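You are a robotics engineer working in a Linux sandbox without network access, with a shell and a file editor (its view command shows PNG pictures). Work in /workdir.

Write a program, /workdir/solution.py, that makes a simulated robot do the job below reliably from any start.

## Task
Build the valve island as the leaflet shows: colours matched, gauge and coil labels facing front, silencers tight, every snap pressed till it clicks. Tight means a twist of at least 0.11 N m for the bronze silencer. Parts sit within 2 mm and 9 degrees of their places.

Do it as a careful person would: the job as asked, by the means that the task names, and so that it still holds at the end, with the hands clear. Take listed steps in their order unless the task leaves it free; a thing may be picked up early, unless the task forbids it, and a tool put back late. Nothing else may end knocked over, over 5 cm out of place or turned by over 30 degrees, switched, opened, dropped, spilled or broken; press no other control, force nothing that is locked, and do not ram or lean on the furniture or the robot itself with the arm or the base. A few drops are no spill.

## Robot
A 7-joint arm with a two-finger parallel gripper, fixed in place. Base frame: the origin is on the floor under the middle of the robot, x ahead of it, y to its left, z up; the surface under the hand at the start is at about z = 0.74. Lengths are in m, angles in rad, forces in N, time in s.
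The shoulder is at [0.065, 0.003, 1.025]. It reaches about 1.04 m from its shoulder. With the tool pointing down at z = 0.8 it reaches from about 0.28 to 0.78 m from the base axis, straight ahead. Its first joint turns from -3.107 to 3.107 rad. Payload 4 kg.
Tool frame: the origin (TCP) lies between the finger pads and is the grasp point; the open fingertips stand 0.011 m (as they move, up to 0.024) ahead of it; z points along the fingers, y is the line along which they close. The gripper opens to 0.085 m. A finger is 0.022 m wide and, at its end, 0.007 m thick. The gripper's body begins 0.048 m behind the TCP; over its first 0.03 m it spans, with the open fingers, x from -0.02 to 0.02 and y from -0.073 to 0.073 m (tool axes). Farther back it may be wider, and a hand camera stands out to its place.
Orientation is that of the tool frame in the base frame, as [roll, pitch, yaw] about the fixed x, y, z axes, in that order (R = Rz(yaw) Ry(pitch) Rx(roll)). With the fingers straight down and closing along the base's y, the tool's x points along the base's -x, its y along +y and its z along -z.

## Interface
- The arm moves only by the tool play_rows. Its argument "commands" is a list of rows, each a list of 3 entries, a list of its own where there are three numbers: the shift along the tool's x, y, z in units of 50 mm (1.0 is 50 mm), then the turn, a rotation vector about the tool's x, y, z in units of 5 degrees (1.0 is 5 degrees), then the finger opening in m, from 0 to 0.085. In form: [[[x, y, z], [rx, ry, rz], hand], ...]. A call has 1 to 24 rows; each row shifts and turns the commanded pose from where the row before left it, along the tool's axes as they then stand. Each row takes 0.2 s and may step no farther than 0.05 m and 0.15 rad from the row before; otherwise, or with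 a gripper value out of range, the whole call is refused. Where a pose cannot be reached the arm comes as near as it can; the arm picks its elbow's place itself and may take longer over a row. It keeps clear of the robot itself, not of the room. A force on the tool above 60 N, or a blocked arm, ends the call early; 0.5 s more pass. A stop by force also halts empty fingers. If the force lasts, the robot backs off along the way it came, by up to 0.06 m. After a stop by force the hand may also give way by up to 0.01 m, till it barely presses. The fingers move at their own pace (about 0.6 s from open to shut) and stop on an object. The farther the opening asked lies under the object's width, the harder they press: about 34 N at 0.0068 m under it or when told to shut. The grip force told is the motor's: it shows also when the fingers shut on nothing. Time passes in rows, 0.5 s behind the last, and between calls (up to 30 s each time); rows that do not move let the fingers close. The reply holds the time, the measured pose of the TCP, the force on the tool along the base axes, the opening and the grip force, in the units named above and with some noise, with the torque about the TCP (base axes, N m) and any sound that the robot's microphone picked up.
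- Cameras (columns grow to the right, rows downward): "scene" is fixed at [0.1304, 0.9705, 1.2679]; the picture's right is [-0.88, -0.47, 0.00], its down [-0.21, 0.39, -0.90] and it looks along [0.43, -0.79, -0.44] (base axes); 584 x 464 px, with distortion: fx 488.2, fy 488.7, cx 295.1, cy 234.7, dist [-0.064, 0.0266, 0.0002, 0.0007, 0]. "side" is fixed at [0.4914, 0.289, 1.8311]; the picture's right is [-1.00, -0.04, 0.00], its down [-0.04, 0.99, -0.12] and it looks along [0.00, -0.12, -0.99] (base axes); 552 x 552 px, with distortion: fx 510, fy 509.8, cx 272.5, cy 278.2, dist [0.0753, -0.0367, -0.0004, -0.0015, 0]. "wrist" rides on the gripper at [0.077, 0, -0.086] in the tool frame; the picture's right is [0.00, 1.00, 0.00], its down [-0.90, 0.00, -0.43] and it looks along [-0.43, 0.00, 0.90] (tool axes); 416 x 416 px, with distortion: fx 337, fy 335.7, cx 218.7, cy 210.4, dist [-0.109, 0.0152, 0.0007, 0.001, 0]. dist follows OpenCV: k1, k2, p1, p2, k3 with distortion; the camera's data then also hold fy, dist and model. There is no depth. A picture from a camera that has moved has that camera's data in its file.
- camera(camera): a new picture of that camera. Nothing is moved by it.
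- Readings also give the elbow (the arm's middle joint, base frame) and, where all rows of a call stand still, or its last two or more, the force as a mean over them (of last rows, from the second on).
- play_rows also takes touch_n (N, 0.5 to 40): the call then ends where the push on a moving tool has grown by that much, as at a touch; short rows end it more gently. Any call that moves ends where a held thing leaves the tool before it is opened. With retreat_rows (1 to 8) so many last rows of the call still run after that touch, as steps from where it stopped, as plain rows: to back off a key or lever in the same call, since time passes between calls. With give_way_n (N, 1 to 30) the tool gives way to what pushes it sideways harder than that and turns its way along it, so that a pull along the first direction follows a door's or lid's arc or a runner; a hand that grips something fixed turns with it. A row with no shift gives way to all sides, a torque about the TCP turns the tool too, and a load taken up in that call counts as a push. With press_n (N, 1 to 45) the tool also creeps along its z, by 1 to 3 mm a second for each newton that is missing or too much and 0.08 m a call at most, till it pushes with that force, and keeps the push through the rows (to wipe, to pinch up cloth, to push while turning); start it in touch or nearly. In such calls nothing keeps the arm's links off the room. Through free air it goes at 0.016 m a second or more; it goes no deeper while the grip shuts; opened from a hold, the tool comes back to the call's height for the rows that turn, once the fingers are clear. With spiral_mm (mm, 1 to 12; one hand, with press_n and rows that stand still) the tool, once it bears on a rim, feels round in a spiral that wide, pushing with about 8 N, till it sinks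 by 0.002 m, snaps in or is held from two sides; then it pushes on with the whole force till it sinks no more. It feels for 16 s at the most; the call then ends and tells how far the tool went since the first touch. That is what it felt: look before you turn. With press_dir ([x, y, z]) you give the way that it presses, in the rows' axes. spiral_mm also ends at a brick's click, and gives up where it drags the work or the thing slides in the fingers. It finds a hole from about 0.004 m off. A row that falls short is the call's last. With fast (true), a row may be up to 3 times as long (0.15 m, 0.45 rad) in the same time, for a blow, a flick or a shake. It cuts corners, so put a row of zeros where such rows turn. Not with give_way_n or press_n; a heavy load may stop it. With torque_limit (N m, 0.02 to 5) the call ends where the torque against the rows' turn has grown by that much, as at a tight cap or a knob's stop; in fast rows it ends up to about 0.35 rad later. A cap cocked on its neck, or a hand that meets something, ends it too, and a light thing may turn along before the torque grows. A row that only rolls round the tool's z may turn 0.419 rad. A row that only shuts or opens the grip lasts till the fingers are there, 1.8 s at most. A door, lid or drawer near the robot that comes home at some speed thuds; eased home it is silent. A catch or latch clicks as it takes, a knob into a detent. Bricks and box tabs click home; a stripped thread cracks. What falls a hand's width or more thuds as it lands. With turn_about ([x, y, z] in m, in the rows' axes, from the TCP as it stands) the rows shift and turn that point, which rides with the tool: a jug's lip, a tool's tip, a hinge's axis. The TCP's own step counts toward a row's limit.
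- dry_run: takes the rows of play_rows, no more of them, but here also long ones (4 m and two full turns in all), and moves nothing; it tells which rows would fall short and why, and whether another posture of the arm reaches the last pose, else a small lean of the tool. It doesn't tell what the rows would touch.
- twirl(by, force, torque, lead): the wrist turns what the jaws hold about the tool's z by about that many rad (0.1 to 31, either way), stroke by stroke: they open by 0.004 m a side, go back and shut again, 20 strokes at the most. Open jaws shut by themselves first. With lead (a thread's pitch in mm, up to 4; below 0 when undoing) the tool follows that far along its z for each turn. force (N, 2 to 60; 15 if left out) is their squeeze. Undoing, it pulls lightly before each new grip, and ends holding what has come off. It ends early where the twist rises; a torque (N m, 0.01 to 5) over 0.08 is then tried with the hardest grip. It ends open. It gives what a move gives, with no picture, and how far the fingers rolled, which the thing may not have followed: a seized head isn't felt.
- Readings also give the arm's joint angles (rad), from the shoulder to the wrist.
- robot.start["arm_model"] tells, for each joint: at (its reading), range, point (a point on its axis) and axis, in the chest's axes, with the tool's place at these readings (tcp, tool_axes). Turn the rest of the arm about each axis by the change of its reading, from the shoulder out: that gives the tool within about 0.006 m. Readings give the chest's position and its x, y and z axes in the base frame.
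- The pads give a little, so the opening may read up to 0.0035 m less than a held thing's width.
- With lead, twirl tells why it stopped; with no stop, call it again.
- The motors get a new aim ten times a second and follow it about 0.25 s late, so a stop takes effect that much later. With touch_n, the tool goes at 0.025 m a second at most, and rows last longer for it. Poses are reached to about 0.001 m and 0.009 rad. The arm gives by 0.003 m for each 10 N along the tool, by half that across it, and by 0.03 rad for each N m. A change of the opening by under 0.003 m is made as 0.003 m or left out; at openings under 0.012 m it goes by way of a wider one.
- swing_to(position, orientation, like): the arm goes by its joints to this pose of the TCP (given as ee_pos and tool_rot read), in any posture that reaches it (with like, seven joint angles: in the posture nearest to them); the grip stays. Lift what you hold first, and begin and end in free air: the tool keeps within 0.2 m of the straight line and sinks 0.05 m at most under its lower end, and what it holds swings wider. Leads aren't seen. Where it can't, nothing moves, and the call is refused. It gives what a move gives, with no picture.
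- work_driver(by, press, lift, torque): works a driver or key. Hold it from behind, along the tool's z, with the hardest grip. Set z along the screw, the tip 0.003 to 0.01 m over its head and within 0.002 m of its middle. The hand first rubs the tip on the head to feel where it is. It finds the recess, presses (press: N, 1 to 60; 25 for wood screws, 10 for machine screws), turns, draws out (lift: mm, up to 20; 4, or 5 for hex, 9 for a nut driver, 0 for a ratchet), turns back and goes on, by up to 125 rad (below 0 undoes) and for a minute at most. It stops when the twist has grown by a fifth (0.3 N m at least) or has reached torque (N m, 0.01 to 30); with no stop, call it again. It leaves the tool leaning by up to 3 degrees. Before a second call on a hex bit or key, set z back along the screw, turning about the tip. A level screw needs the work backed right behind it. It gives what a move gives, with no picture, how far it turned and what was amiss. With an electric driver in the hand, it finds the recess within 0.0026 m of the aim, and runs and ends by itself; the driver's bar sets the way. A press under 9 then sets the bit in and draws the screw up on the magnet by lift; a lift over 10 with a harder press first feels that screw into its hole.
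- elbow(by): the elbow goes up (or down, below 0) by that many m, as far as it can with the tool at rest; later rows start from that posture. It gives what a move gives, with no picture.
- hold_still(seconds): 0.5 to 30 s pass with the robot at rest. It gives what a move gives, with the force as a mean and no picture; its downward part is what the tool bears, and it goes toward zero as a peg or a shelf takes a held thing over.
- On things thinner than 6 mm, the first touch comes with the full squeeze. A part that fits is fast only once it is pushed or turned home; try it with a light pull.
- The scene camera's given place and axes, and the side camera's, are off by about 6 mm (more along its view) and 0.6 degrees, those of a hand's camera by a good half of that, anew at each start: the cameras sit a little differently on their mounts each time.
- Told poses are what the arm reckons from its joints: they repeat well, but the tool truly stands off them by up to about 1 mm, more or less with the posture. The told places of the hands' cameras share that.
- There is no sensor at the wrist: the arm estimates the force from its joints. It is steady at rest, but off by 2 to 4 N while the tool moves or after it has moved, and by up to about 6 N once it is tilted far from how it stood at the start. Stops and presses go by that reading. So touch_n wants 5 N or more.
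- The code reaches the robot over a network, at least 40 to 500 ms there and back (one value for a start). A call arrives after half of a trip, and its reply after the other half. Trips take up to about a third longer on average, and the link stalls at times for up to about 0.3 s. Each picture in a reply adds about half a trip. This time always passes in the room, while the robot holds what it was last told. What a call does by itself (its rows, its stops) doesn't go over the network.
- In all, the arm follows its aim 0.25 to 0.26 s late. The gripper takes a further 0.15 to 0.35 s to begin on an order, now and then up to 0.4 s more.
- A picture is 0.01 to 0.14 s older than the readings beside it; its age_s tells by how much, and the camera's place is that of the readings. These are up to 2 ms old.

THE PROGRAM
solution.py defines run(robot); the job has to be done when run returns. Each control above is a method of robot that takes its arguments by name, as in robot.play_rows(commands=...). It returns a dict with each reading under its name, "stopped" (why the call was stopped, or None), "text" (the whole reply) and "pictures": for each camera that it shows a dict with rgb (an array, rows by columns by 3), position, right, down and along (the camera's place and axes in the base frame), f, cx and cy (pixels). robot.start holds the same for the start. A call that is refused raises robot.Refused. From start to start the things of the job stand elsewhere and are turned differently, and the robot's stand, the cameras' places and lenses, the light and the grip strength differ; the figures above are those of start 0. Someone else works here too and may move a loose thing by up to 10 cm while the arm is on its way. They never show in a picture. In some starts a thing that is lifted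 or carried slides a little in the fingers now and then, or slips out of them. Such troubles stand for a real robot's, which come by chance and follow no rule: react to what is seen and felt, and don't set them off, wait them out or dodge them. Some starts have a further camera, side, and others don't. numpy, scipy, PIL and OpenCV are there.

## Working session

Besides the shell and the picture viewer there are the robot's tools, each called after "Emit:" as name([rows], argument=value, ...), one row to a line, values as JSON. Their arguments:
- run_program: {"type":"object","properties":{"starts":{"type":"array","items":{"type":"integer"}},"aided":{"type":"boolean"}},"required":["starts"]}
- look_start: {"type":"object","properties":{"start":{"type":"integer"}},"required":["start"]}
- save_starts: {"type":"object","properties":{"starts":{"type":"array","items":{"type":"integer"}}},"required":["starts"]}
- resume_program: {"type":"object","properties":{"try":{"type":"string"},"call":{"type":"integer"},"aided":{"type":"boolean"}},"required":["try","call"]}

Start 0 reads:
t: 0.0
ee_pos: [0.4563, -0.0573, 1.0417]
tool_rot: [-3.142, 0.0, -3.141]
ft_force: [0.0, 0.0, 0.0]
ft_torque: [0.0, 0.0, 0.0]
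width: 0.0851
finger_force: 0.1
joint angles: [2.08, -0.813, 1.386, 1.634, 0.801, 1.66, 2.459]
elbow: [0.2159, -0.258, 1.318]
chest position: [0.0001, 0.0001, 1.0249]
chest axes: [[1.0, 0.0, 0.0], [0.0, 1.0, 0.0], [0.0, 0.0, 1.0]]
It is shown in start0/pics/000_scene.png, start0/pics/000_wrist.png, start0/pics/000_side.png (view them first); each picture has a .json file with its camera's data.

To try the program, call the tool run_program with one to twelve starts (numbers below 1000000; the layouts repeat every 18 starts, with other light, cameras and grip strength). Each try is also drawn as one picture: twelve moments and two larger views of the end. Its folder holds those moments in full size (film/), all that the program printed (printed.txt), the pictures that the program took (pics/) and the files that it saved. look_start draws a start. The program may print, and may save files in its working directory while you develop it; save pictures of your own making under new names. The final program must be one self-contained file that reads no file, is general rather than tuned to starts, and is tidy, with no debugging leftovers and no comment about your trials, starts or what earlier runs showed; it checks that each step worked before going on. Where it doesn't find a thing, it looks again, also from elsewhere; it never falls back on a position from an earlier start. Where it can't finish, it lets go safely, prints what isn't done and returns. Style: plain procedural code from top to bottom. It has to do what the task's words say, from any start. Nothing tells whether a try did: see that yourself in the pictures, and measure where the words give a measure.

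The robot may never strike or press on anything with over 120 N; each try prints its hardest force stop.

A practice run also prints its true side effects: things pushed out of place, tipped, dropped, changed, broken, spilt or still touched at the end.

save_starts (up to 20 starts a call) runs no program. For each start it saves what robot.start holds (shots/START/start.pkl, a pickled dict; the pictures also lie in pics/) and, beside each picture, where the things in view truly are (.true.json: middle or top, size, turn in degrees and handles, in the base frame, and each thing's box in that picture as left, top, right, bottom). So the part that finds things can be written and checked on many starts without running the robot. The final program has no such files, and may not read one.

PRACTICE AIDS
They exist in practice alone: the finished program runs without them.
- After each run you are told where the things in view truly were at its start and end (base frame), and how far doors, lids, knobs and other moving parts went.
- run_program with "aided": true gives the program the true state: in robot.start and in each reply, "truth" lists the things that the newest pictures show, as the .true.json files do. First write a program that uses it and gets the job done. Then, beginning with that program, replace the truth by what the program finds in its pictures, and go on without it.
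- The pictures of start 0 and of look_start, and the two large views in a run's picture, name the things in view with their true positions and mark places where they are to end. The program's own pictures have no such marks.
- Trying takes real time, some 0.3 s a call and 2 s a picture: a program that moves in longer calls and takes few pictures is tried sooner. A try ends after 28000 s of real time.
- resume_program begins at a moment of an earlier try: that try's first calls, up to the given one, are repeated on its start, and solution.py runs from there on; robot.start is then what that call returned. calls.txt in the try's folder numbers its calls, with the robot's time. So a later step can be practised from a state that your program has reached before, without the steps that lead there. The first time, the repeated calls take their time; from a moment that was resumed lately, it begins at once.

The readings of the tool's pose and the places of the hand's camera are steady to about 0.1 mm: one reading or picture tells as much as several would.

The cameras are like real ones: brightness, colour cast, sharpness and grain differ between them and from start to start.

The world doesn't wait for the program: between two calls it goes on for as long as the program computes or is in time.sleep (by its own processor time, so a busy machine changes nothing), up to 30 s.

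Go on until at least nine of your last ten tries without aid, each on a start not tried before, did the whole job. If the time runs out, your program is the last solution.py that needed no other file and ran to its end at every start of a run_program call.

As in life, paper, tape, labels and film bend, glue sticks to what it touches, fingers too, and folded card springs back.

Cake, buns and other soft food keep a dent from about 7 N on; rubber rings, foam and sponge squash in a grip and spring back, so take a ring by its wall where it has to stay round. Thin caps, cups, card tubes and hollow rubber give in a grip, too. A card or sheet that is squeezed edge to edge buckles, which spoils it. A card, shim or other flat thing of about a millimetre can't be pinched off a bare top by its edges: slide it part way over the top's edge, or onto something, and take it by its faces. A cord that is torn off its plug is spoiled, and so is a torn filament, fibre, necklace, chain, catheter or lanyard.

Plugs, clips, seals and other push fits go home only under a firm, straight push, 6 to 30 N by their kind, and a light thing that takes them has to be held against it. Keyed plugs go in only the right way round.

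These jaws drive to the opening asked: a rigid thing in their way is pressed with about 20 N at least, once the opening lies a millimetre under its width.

```bash
cd /workdir; ls -laR . | head -50; cat start0/pics/*.json; nproc; free -g; python3 -V; pip list 2>/dev/null
```

```text
.:
total 16
drwxr-xr-x  4 agent agent 4096 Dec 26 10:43 .
drwxr-xr-x 22 root  root  4096 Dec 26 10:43 ..
drwxr-xr-x  2 agent agent 4096 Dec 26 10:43 pics
drwxr-xr-x  3 agent agent 4096 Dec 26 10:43 start0

./pics:
total 8
drwxr-xr-x 2 agent agent 4096 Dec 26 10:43 .
drwxr-xr-x 4 agent agent 4096 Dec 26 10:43 ..

./start0:
total 12
drwxr-xr-x 3 agent agent 4096 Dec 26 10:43 .
drwxr-xr-x 4 agent agent 4096 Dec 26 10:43 ..
drwxr-xr-x 2 agent agent 4096 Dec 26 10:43 pics

./start0/pics:
total 1040
drwxr-xr-x 2 agent agent   4096 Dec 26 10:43 .
drwxr-xr-x 3 agent agent   4096 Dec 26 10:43 ..
-rw-r--r-- 1 agent agent    274 Jan  1  1970 000_scene.json
-rw-r--r-- 1 agent agent 411503 Jan  1  1970 000_scene.png
-rw-r--r-- 1 agent agent    278 Jan  1  1970 000_side.json
-rw-r--r-- 1 agent agent 368114 Jan  1  1970 000_side.png
-rw-r--r-- 1 agent agent    272 Jan  1  1970 000_wrist.json
-rw-r--r-- 1 agent agent 259295 Jan  1  1970 000_wrist.png
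{"position": [0.1304, 0.9705, 1.2679], "right": [-0.8804, -0.4743, 0.0], "down": [-0.2093, 0.3886, -0.8973], "along": [0.4256, -0.79, -0.4414], "f": 488.2, "cx": 295.1, "cy": 234.7, "fy": 488.7, "dist": [-0.064, 0.0266, 0.0002, 0.0007, 0], "model": "radial", "age_s": 0.049}{"position": [0.4914, 0.289, 1.8311], "right": [-0.9992, -0.0389, 0.0], "down": [-0.0387, 0.9918, -0.1216], "along": [0.0047, -0.1215, -0.9926], "f": 510.0, "cx": 272.5, "cy": 278.2, "fy": 509.8, "dist": [0.0753, -0.0367, -0.0004, -0.0015, 0], "model": "radial", "age_s": 0.048}{"position": [0.3799, -0.0579, 1.1288], "right": [-0.0004, 1.0, 0.0001], "down": [0.9018, 0.0004, 0.4322], "along": [0.4322, 0.0002, -0.9018], "f": 337.0, "cx": 218.7, "cy": 210.4, "fy": 335.7, "dist": [-0.109, 0.0152, 0.0007, 0.001, 0], "model": "radial", "age_s": 0.035}2
               total        used        free      shared  buff/cache   available
Mem:               3           0           3           0           0           3
Swap:              0           0           0
Python 3.13.15
```

View /workdir/start0/pics/000_scene.png

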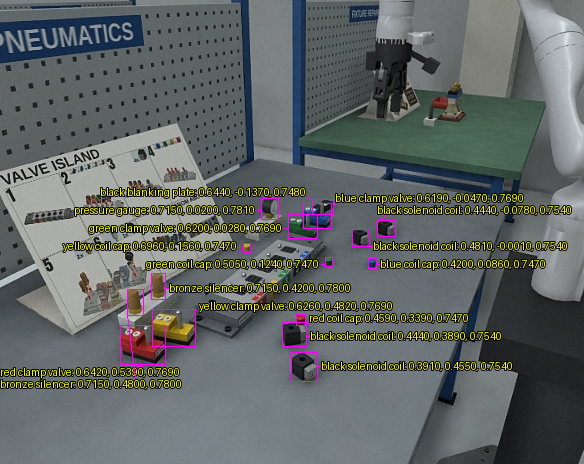

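View /workdir/start0/pics/000_wrist.png

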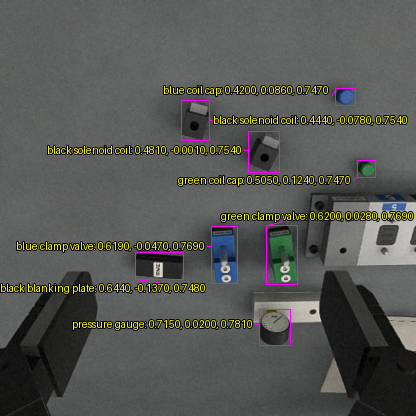

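View /workdir/start0/pics/000_side.png

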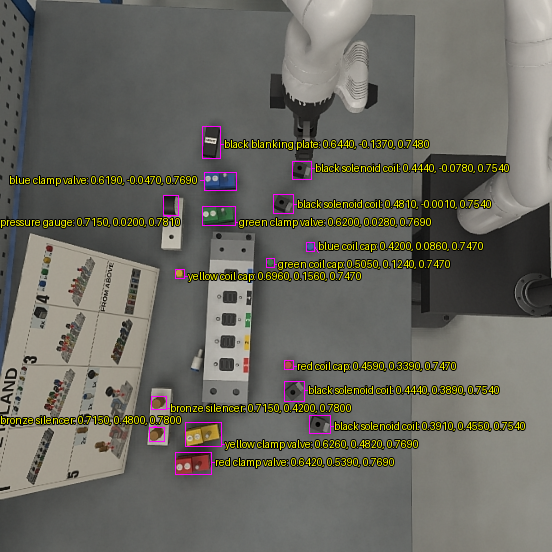

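Emit:
save_starts(starts=[0,1,2,3,4,5,6,7,8,9,10,11,12,13,14,15,16,17])

```text
shots/0: start.pkl, pics/000_scene.true.json, pics/000_wrist.true.json, pics/000_side.true.json
shots/1: start.pkl, pics/000_scene.true.json, pics/000_wrist.true.json, pics/000_side.true.json
shots/2: start.pkl, pics/000_scene.true.json, pics/000_wrist.true.json, pics/000_side.true.json
shots/3: start.pkl, pics/000_scene.true.json, pics/000_wrist.true.json, pics/000_side.true.json
shots/4: start.pkl, pics/000_scene.true.json, pics/000_wrist.true.json, pics/000_side.true.json
shots/5: start.pkl, pics/000_scene.true.json, pics/000_wrist.true.json, pics/000_side.true.json
shots/6: start.pkl, pics/000_scene.true.json, pics/000_wrist.true.json, pics/000_side.true.json
shots/7: start.pkl, pics/000_scene.true.json, pics/000_wrist.true.json, pics/000_side.true.json
shots/8: start.pkl, pics/000_scene.true.json, pics/000_wrist.true.json, pics/000_side.true.json
shots/9: start.pkl, pics/000_scene.true.json, pics/000_wrist.true.json, pics/000_side.true.json
shots/10: start.pkl, pics/000_scene.true.json, pics/000_wrist.true.json, pics/000_side.true.json
shots/11: start.pkl, pics/000_scene.true.json, pics/000_wrist.true.json, pics/000_side.true.json
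shots/12: start.pkl, pics/000_scene.true.json, pics/000_wrist.true.json, pics/000_side.true.json
shots/13: start.pkl, pics/000_scene.true.json, pics/000_wrist.true.json, pics/000_side.true.json
shots/14: start.pkl, pics/000_scene.true.json, pics/000_wrist.true.json, pics/000_side.true.json
shots/15: start.pkl, pics/000_scene.true.json, pics/000_wrist.true.json, pics/000_side.true.json
shots/16: start.pkl, pics/000_scene.true.json, pics/000_wrist.true.json, pics/000_side.true.json
shots/17: start.pkl, pics/000_scene.true.json, pics/000_wrist.true.json, pics/000_side.true.json
```

Emit:
look_start(start=1)

```text
t: 0.0
ee_pos: [0.4366, -0.1491, 1.0927]
tool_rot: [3.141, 0.0, 3.141]
ft_force: [0.0, 0.0, 0.0]
ft_torque: [0.0, 0.0, 0.0]
width: 0.0851
finger_force: 0.0
joint angles: [0.112, 0.241, 0.649, 1.471, -0.145, 1.478, -2.606]
elbow: [0.1641, 0.0049, 1.4319]
chest position: [-0.0, -0.0001, 1.0247]
chest axes: [[1.0, 0.0, 0.0], [0.0, 1.0, 0.0], [0.0, 0.0, 1.0]]
pictures: runs/002_start1/pics/000_scene.png, runs/002_start1/pics/000_wrist.png, runs/002_start1/pics/000_side.png
```

```bash
cd /workdir; ls shots/0 shots/0/pics; cat shots/0/pics/000_side.true.json; echo; python3 -c "
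import pickle
d=pickle.load(open('shots/0/start.pkl','rb'))
for k,v in d.items():
    if k=='pictures':
        for c,p in v.items(): print(c,{a:(b if a!='rgb' else b.shape) for a,b in p.items()})
    else: print(k,repr(v))
"; python3 -c "import cv2,scipy,numpy;print(cv2.__version__,scipy.__version__,numpy.__version__)"; python3 -c "import mujoco"; python3 -c "import matplotlib"; python3 -c "import torch"; python3 -c "import sklearn"; which gcc g++
```

```text
shots/0:
pics
start.pkl

shots/0/pics:
000_scene.json
000_scene.png
000_scene.true.json
000_side.json
000_side.png
000_side.true.json
000_wrist.json
000_wrist.png
000_wrist.true.json
{"time_s": 0.0, "things": [{"name": "black solenoid coil", "centre": [0.391, 0.455, 0.754], "size": [0.024, 0.036, 0.028], "yaw": -109.0, "tilt": 0, "foot_top_z": [0.74, 0.768], "box": [309, 415, 330, 433]}, {"name": "black solenoid coil", "centre": [0.444, 0.389, 0.754], "size": [0.024, 0.036, 0.028], "yaw": -49.0, "tilt": 0, "foot_top_z": [0.74, 0.768], "box": [284, 381, 304, 401]}, {"name": "black solenoid coil", "centre": [0.481, -0.001, 0.754], "size": [0.024, 0.036, 0.028], "yaw": -113.0, "tilt": 0, "foot_top_z": [0.74, 0.768], "box": [273, 194, 293, 213]}, {"name": "black solenoid coil", "centre": [0.444, -0.078, 0.754], "size": [0.024, 0.036, 0.028], "yaw": -105.0, "tilt": 0, "foot_top_z": [0.74, 0.768], "box": [292, 161, 311, 179]}, {"name": "red clamp valve", "centre": [0.642, 0.539, 0.769], "size": [0.028, 0.064, 0.059], "yaw": -82.0, "tilt": 0, "foot_top_z": [0.74, 0.799], "box": [175, 452, 211, 474]}, {"name": "red coil cap", "centre": [0.459, 0.339, 0.747], "size": [0.017, 0.017, 0.014], "yaw": -64.0, "tilt": 0, "foot_top_z": [0.74, 0.753], "box": [284, 360, 293, 369]}, {"name": "yellow clamp valve", "centre": [0.626, 0.482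, 0.769], "size": [0.028, 0.064, 0.059], "yaw": -76.0, "tilt": 0, "foot_top_z": [0.74, 0.799], "box": [185, 422, 221, 446]}, {"name": "yellow coil cap", "centre": [0.696, 0.156, 0.747], "size": [0.017, 0.017, 0.014], "yaw": 97.0, "tilt": 0, "foot_top_z": [0.74, 0.753], "box": [175, 269, 184, 278]}, {"name": "green clamp valve", "centre": [0.62, 0.028, 0.769], "size": [0.028, 0.064, 0.059], "yaw": -81.0, "tilt": 0, "foot_top_z": [0.74, 0.799], "box": [202, 206, 235, 225]}, {"name": "green coil cap", "centre": [0.505, 0.124, 0.747], "size": [0.017, 0.017, 0.014], "yaw": -114.0, "tilt": 0, "foot_top_z": [0.74, 0.753], "box": [266, 258, 274, 267]}, {"name": "blue clamp valve", "centre": [0.619, -0.047, 0.769], "size": [0.028, 0.064, 0.059], "yaw": -85.0, "tilt": 0, "foot_top_z": [0.74, 0.799], "box": [204, 172, 236, 190]}, {"name": "blue coil cap", "centre": [0.42, 0.086, 0.747], "size": [0.017, 0.017, 0.014], "yaw": 138.0, "tilt": 0, "foot_top_z": [0.74, 0.753], "box": [306, 242, 314, 251]}, {"name": "black blanking plate", "centre": [0.644, -0.137, 0.748], "size": [0.028, 0.064, 0.017], "yaw": 174.0, "tilt": 0, "foot_top_z": [0.74, 0.757], "box": [202, 126, 220, 158]}, {"name": "bronze silencer", "centre": [0.715, 0.48, 0.78], "size": [0.023, 0.02, 0.049], "yaw": -90.0, "tilt": 0, "foot_top_z": [0.756, 0.805], "box": [149, 427, 164, 441]}, {"name": "bronze silencer", "centre": [0.715, 0.42, 0.78], "size": [0.023, 0.02, 0.049], "yaw": -90.0, "tilt": 0, "foot_top_z": [0.756, 0.805], "box": [151, 396, 166, 409]}, {"name": "pressure gauge", "centre": [0.715, 0.02, 0.781], "size": [0.04, 0.024, 0.068], "yaw": -90.0, "tilt": 0, "foot_top_z": [0.747, 0.815], "box": [163, 195, 178, 215]}]}
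stopped None
text 't: 0.0\nee_pos: [0.4563, -0.0573, 1.0417]\ntool_rot: [-3.142, 0.0, -3.141]\nft_force: [0.0, 0.0, 0.0]\nft_torque: [0.0, 0.0, 0.0]\nwidth: 0.0851\nfinger_force: 0.1\njoint angles: [2.08, -0.813, 1.386, 1.634, 0.801, 1.66, 2.459]\nelbow: [0.2159, -0.258, 1.318]\nchest position: [0.0001, 0.0001, 1.0249]\nchest axes: [[1.0, 0.0, 0.0], [0.0, 1.0, 0.0], [0.0, 0.0, 1.0]]'
t 0.0
ee_pos [0.4563, -0.0573, 1.0417]
tool_rot [-3.142, 0.0, -3.141]
ft_force [0.0, 0.0, 0.0]
ft_torque [0.0, 0.0, 0.0]
width 0.0851
finger_force 0.1
joint angles [2.08, -0.813, 1.386, 1.634, 0.801, 1.66, 2.459]
elbow [0.2159, -0.258, 1.318]
chest position [0.0001, 0.0001, 1.0249]
chest axes [[1.0, 0.0, 0.0], [0.0, 1.0, 0.0], [0.0, 0.0, 1.0]]
scene {'position': array([0.1304, 0.9705, 1.2679]), 'right': array([-0.8804, -0.4743,  0.    ]), 'down': array([-0.2093,  0.3886, -0.8973]), 'along': array([ 0.4256, -0.79  , -0.4414]), 'f': 488.2, 'cx': 295.1, 'cy': 234.7, 'fy': 488.7, 'dist': array([-0.064 ,  0.0266,  0.0002,  0.0007,  0.    ]), 'model': 'radial', 'age_s': 0.049, 'rgb': (464, 584, 3)}
wrist {'position': array([ 0.3799, -0.0579,  1.1288]), 'right': array([-4.e-04,  1.e+00,  1.e-04]), 'down': array([9.018e-01, 4.000e-04, 4.322e-01]), 'along': array([ 4.322e-01,  2.000e-04, -9.018e-01]), 'f': 337.0, 'cx': 218.7, 'cy': 210.4, 'fy': 335.7, 'dist': array([-0.109 ,  0.0152,  0.0007,  0.001 ,  0.    ]), 'model': 'radial', 'age_s': 0.035, 'rgb': (416, 416, 3)}
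side {'position': array([0.4914, 0.289 , 1.8311]), 'right': array([-0.9992, -0.0389,  0.    ]), 'down': array([-0.0387,  0.9918, -0.1216]), 'along': array([ 0.0047, -0.1215, -0.9926]), 'f': 510.0, 'cx': 272.5, 'cy': 278.2, 'fy': 509.8, 'dist': array([ 0.0753, -0.0367, -0.0004, -0.0015,  0.    ]), 'model': 'radial', 'age_s': 0.048, 'rgb': (552, 552, 3)}
arm_model {'at': [2.08008, -0.8142, 1.38614, 1.63345, 0.80058, 1.66033, 2.45882], 'range': [[-3.05433, 3.05433], [-2.19911, 2.19911], [-3.05433, 3.05433], [0.03491, 2.53073], [-3.05433, 3.05433], [-2.04204, 2.04204], [-3.05433, 3.05433]], 'point': [[0.06, 0.0, -0.1284], [0.0647, 0.0026, 0.0], [0.1448, -0.1278, 0.1444], [0.2163, -0.2582, 0.2934], [0.3743, -0.1241, 0.3168], [0.4561, -0.0575, 0.3263], [0.4561, -0.0573, 0.1589]], 'axis': [[0.0, 0.0, 1.0], [-0.8731, -0.4876, 0.0], [-0.3545, 0.6349, -0.6865], [-0.4894, 0.4996, 0.7148], [-0.773, -0.6279, -0.0903], [-0.6305, 0.7762, 0.0], [-0.0008, -0.0006, 1.0]], 'slides': [False, False, False, False, False, False, False], 'tcp': [0.4562, -0.0572, 0.0168], 'tool_axes': [[-1.0, 0.0005, -0.0008], [0.0005, 1.0, 0.0006], [0.0008, 0.0006, -1.0]]}
4.12.0 1.16.1 2.3.5Traceback (most recent call last):
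  File "<string>", line 1, in <module>
    import matplotlib
ModuleNotFoundError: No module named 'matplotlib'
Traceback (most recent call last):
  File "<string>", line 1, in <module>
    import torch
ModuleNotFoundError: No module named 'torch'
Traceback (most recent call last):
  File "<string>", line 1, in <module>
    import sklearn
ModuleNotFoundError: No module named 'sklearn'
which: no gcc in (/usr/local/sbin:/usr/local/bin:/usr/sbin:/usr/bin:/sbin:/bin)
which: no g++ in (/usr/local/sbin:/usr/local/bin:/usr/sbin:/usr/bin:/sbin:/bin)
```

View /workdir/runs/002_start1/pics/000_scene.png

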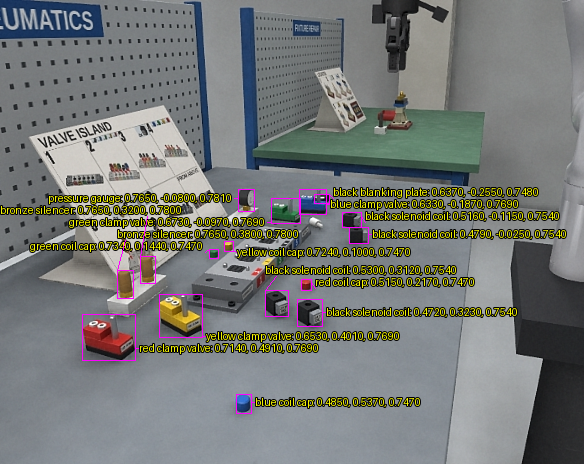

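View /workdir/runs/002_start1/pics/000_side.png

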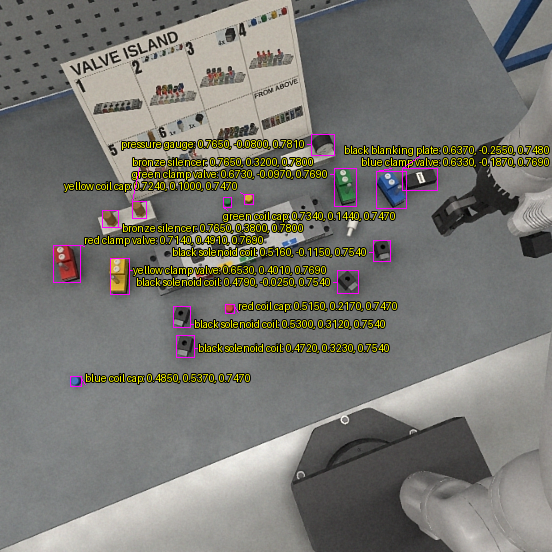

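```bash
cd /workdir; mkdir -p v; cat > mont.py <<'E'
import cv2,numpy as np,sys
def mont(ims,cols,out=None,labels=None):
    h=max(i.shape[0] for i in ims); w=max(i.shape[1] for i in ims)
    rows=(len(ims)+cols-1)//cols
    M=np.zeros((rows*h,cols*w,3),np.uint8)
    for k,i in enumerate(ims):
        if i.ndim==2: i=cv2.cvtColor(i,cv2.COLOR_GRAY2BGR)
        i=i.copy()
        if labels: cv2.putText(i,str(labels[k]),(3,14),0,0.5,(0,255,255),1)
        M[k//cols*h:k//cols*h+i.shape[0],k%cols*w:k%cols*w+i.shape[1]]=i
    if out: cv2.imwrite(out,M)
    return M
E
python3 -c "
from mont import *
for g in range(2):
  mont([cv2.imread(f'shots/{s}/pics/000_side.png') for s in range(g*9,g*9+9)],3,f'v/side{g}.png',list(range(g*9,g*9+9)))
  mont([cv2.imread(f'shots/{s}/pics/000_scene.png') for s in range(g*9,g*9+9)],3,f'v/scene{g}.png',list(range(g*9,g*9+9)))
"
python3 - <<'E'
import json,pickle
for s in range(18):
    d=pickle.load(open(f'/workdir/shots/{s}/start.pkl','rb'))
    print(s,d['ee_pos'],d['tool_rot'],d['joint angles'],d['chest position'], d['pictures']['wrist']['rgb'].shape, d['pictures']['wrist']['f'], d['pictures']['scene']['position'])
E
```

```text
0 [0.4563, -0.0573, 1.0417] [-3.142, 0.0, -3.141] [2.08, -0.813, 1.386, 1.634, 0.801, 1.66, 2.459] [0.0001, 0.0001, 1.0249] (416, 416, 3) 337.0 [0.1304 0.9705 1.2679]
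1 [0.4366, -0.1491, 1.0927] [3.141, 0.0, 3.141] [0.112, 0.241, 0.649, 1.471, -0.145, 1.478, -2.606] [-0.0, -0.0001, 1.0247] (416, 416, 3) 337.0 [0.2545 0.9793 1.1434]
2 [0.473, -0.2672, 1.0615] [3.141, 0.0, 3.141] [-0.253, 0.464, 0.543, 1.255, -0.234, 1.484, -2.374] [0.0001, -0.0001, 1.0248] (416, 416, 3) 337.0 [ 0.0809 -0.7447  1.1053]
3 [0.474, -0.1386, 1.0454] [-3.142, 0.0, 3.141] [0.269, 0.386, 0.871, 1.504, -0.297, 1.389, -2.522] [0.0001, 0.0, 1.0248] (416, 416, 3) 337.0 [ 0.048  -0.5359  1.1453]
4 [0.2534, 0.3838, 1.0895] [-3.141, 0.0, -3.142] [1.147, 0.279, 0.065, 1.388, -0.017, 1.475, 2.058] [0.0002, -0.0, 1.0248] (416, 416, 3) 337.0 [ 0.024  -0.951   1.4153]
5 [0.4318, 0.1597, 1.0331] [-3.141, 0.0, -3.142] [-0.073, 0.312, -0.641, 1.597, 0.19, 1.297, 2.546] [0.0002, -0.0001, 1.0248] (416, 416, 3) 337.0 [0.1358 0.8328 1.1274]
6 [0.4733, 0.2054, 1.0138] [3.142, 0.0, -3.141] [0.044, 0.468, -0.646, 1.456, 0.286, 1.311, 2.429] [-0.0001, 0.0, 1.025] (416, 416, 3) 337.0 [ 0.4998 -0.7432  1.0915]
7 [0.4543, 0.0707, 1.0643] [3.142, 0.0, 3.141] [-0.59, 0.419, -1.133, 1.522, 0.38, 1.442, 2.585] [-0.0002, 0.0001, 1.0248] (416, 416, 3) 337.0 [ 0.2728 -0.7721  1.2854]
8 [0.4779, 0.0841, 1.0445] [-3.14, 0.0, 3.14] [-0.497, 0.499, -1.105, 1.492, 0.449, 1.424, 2.519] [-0.0001, 0.0001, 1.0249] (416, 416, 3) 337.0 [-0.1421  0.8847  1.1754]
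9 [0.2793, 0.3654, 1.0258] [3.141, 0.0, -3.14] [1.033, 0.302, 0.007, 1.564, -0.002, 1.276, 2.119] [-0.0001, 0.0002, 1.0251] (416, 416, 3) 337.0 [0.0266 0.9202 1.1338]
10 [0.2379, 0.3934, 1.0386] [-3.138, 0.0, -3.138] [1.131, 0.309, -0.019, 1.51, 0.007, 1.325, 1.995] [0.0001, 0.0, 1.0247] (416, 416, 3) 337.0 [0.0355 0.9323 1.1282]
11 [0.5424, 0.0106, 1.0143] [3.14, 0.0, -3.141] [-0.55, 0.644, -1.04, 1.372, 0.55, 1.429, 2.669] [0.0, 0.0001, 1.0249] (416, 416, 3) 337.0 [0.2127 1.05   1.1007]
12 [0.2844, 0.3611, 1.095] [3.142, 0.0, 3.14] [1.047, 0.267, 0.047, 1.386, -0.012, 1.487, 2.142] [0.0001, -0.0, 1.0247] (416, 416, 3) 337.0 [0.0261 0.9324 1.1416]
13 [0.4575, 0.2612, 1.0822] [3.141, 0.0, -3.142] [0.396, 0.414, -0.298, 1.236, 0.119, 1.506, 2.464] [-0.0, 0.0, 1.0249] (416, 416, 3) 337.0 [-0.0194 -0.5804  1.1672]
14 [0.4859, 0.243, 1.0191] [3.142, 0.0, -3.141] [0.241, 0.497, -0.454, 1.342, 0.216, 1.351, 2.447] [0.0001, 0.0001, 1.0249] (416, 416, 3) 337.0 [0.1806 0.7441 1.1945]
15 [0.4796, 0.2541, 0.9894] [-3.14, -0.001, -3.14] [0.246, 0.527, -0.487, 1.403, 0.25, 1.274, 2.395] [-0.0, 0.0001, 1.025] (416, 416, 3) 337.0 [ 0.2953 -0.8507  1.222 ]
16 [0.2057, 0.3724, 1.0254] [3.141, 0.0, -3.141] [1.178, 0.243, -0.021, 1.646, 0.005, 1.251, 1.943] [-0.0003, -0.0001, 1.0248] (416, 416, 3) 337.0 [0.1041 1.0036 1.2595]
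17 [0.5423, 0.0382, 1.0149] [-3.14, 0.002, -3.141] [-0.445, 0.604, -0.929, 1.368, 0.482, 1.401, 2.667] [0.0, 0.0001, 1.0249] (416, 416, 3) 337.0 [0.0371 0.9472 1.223 ]
```

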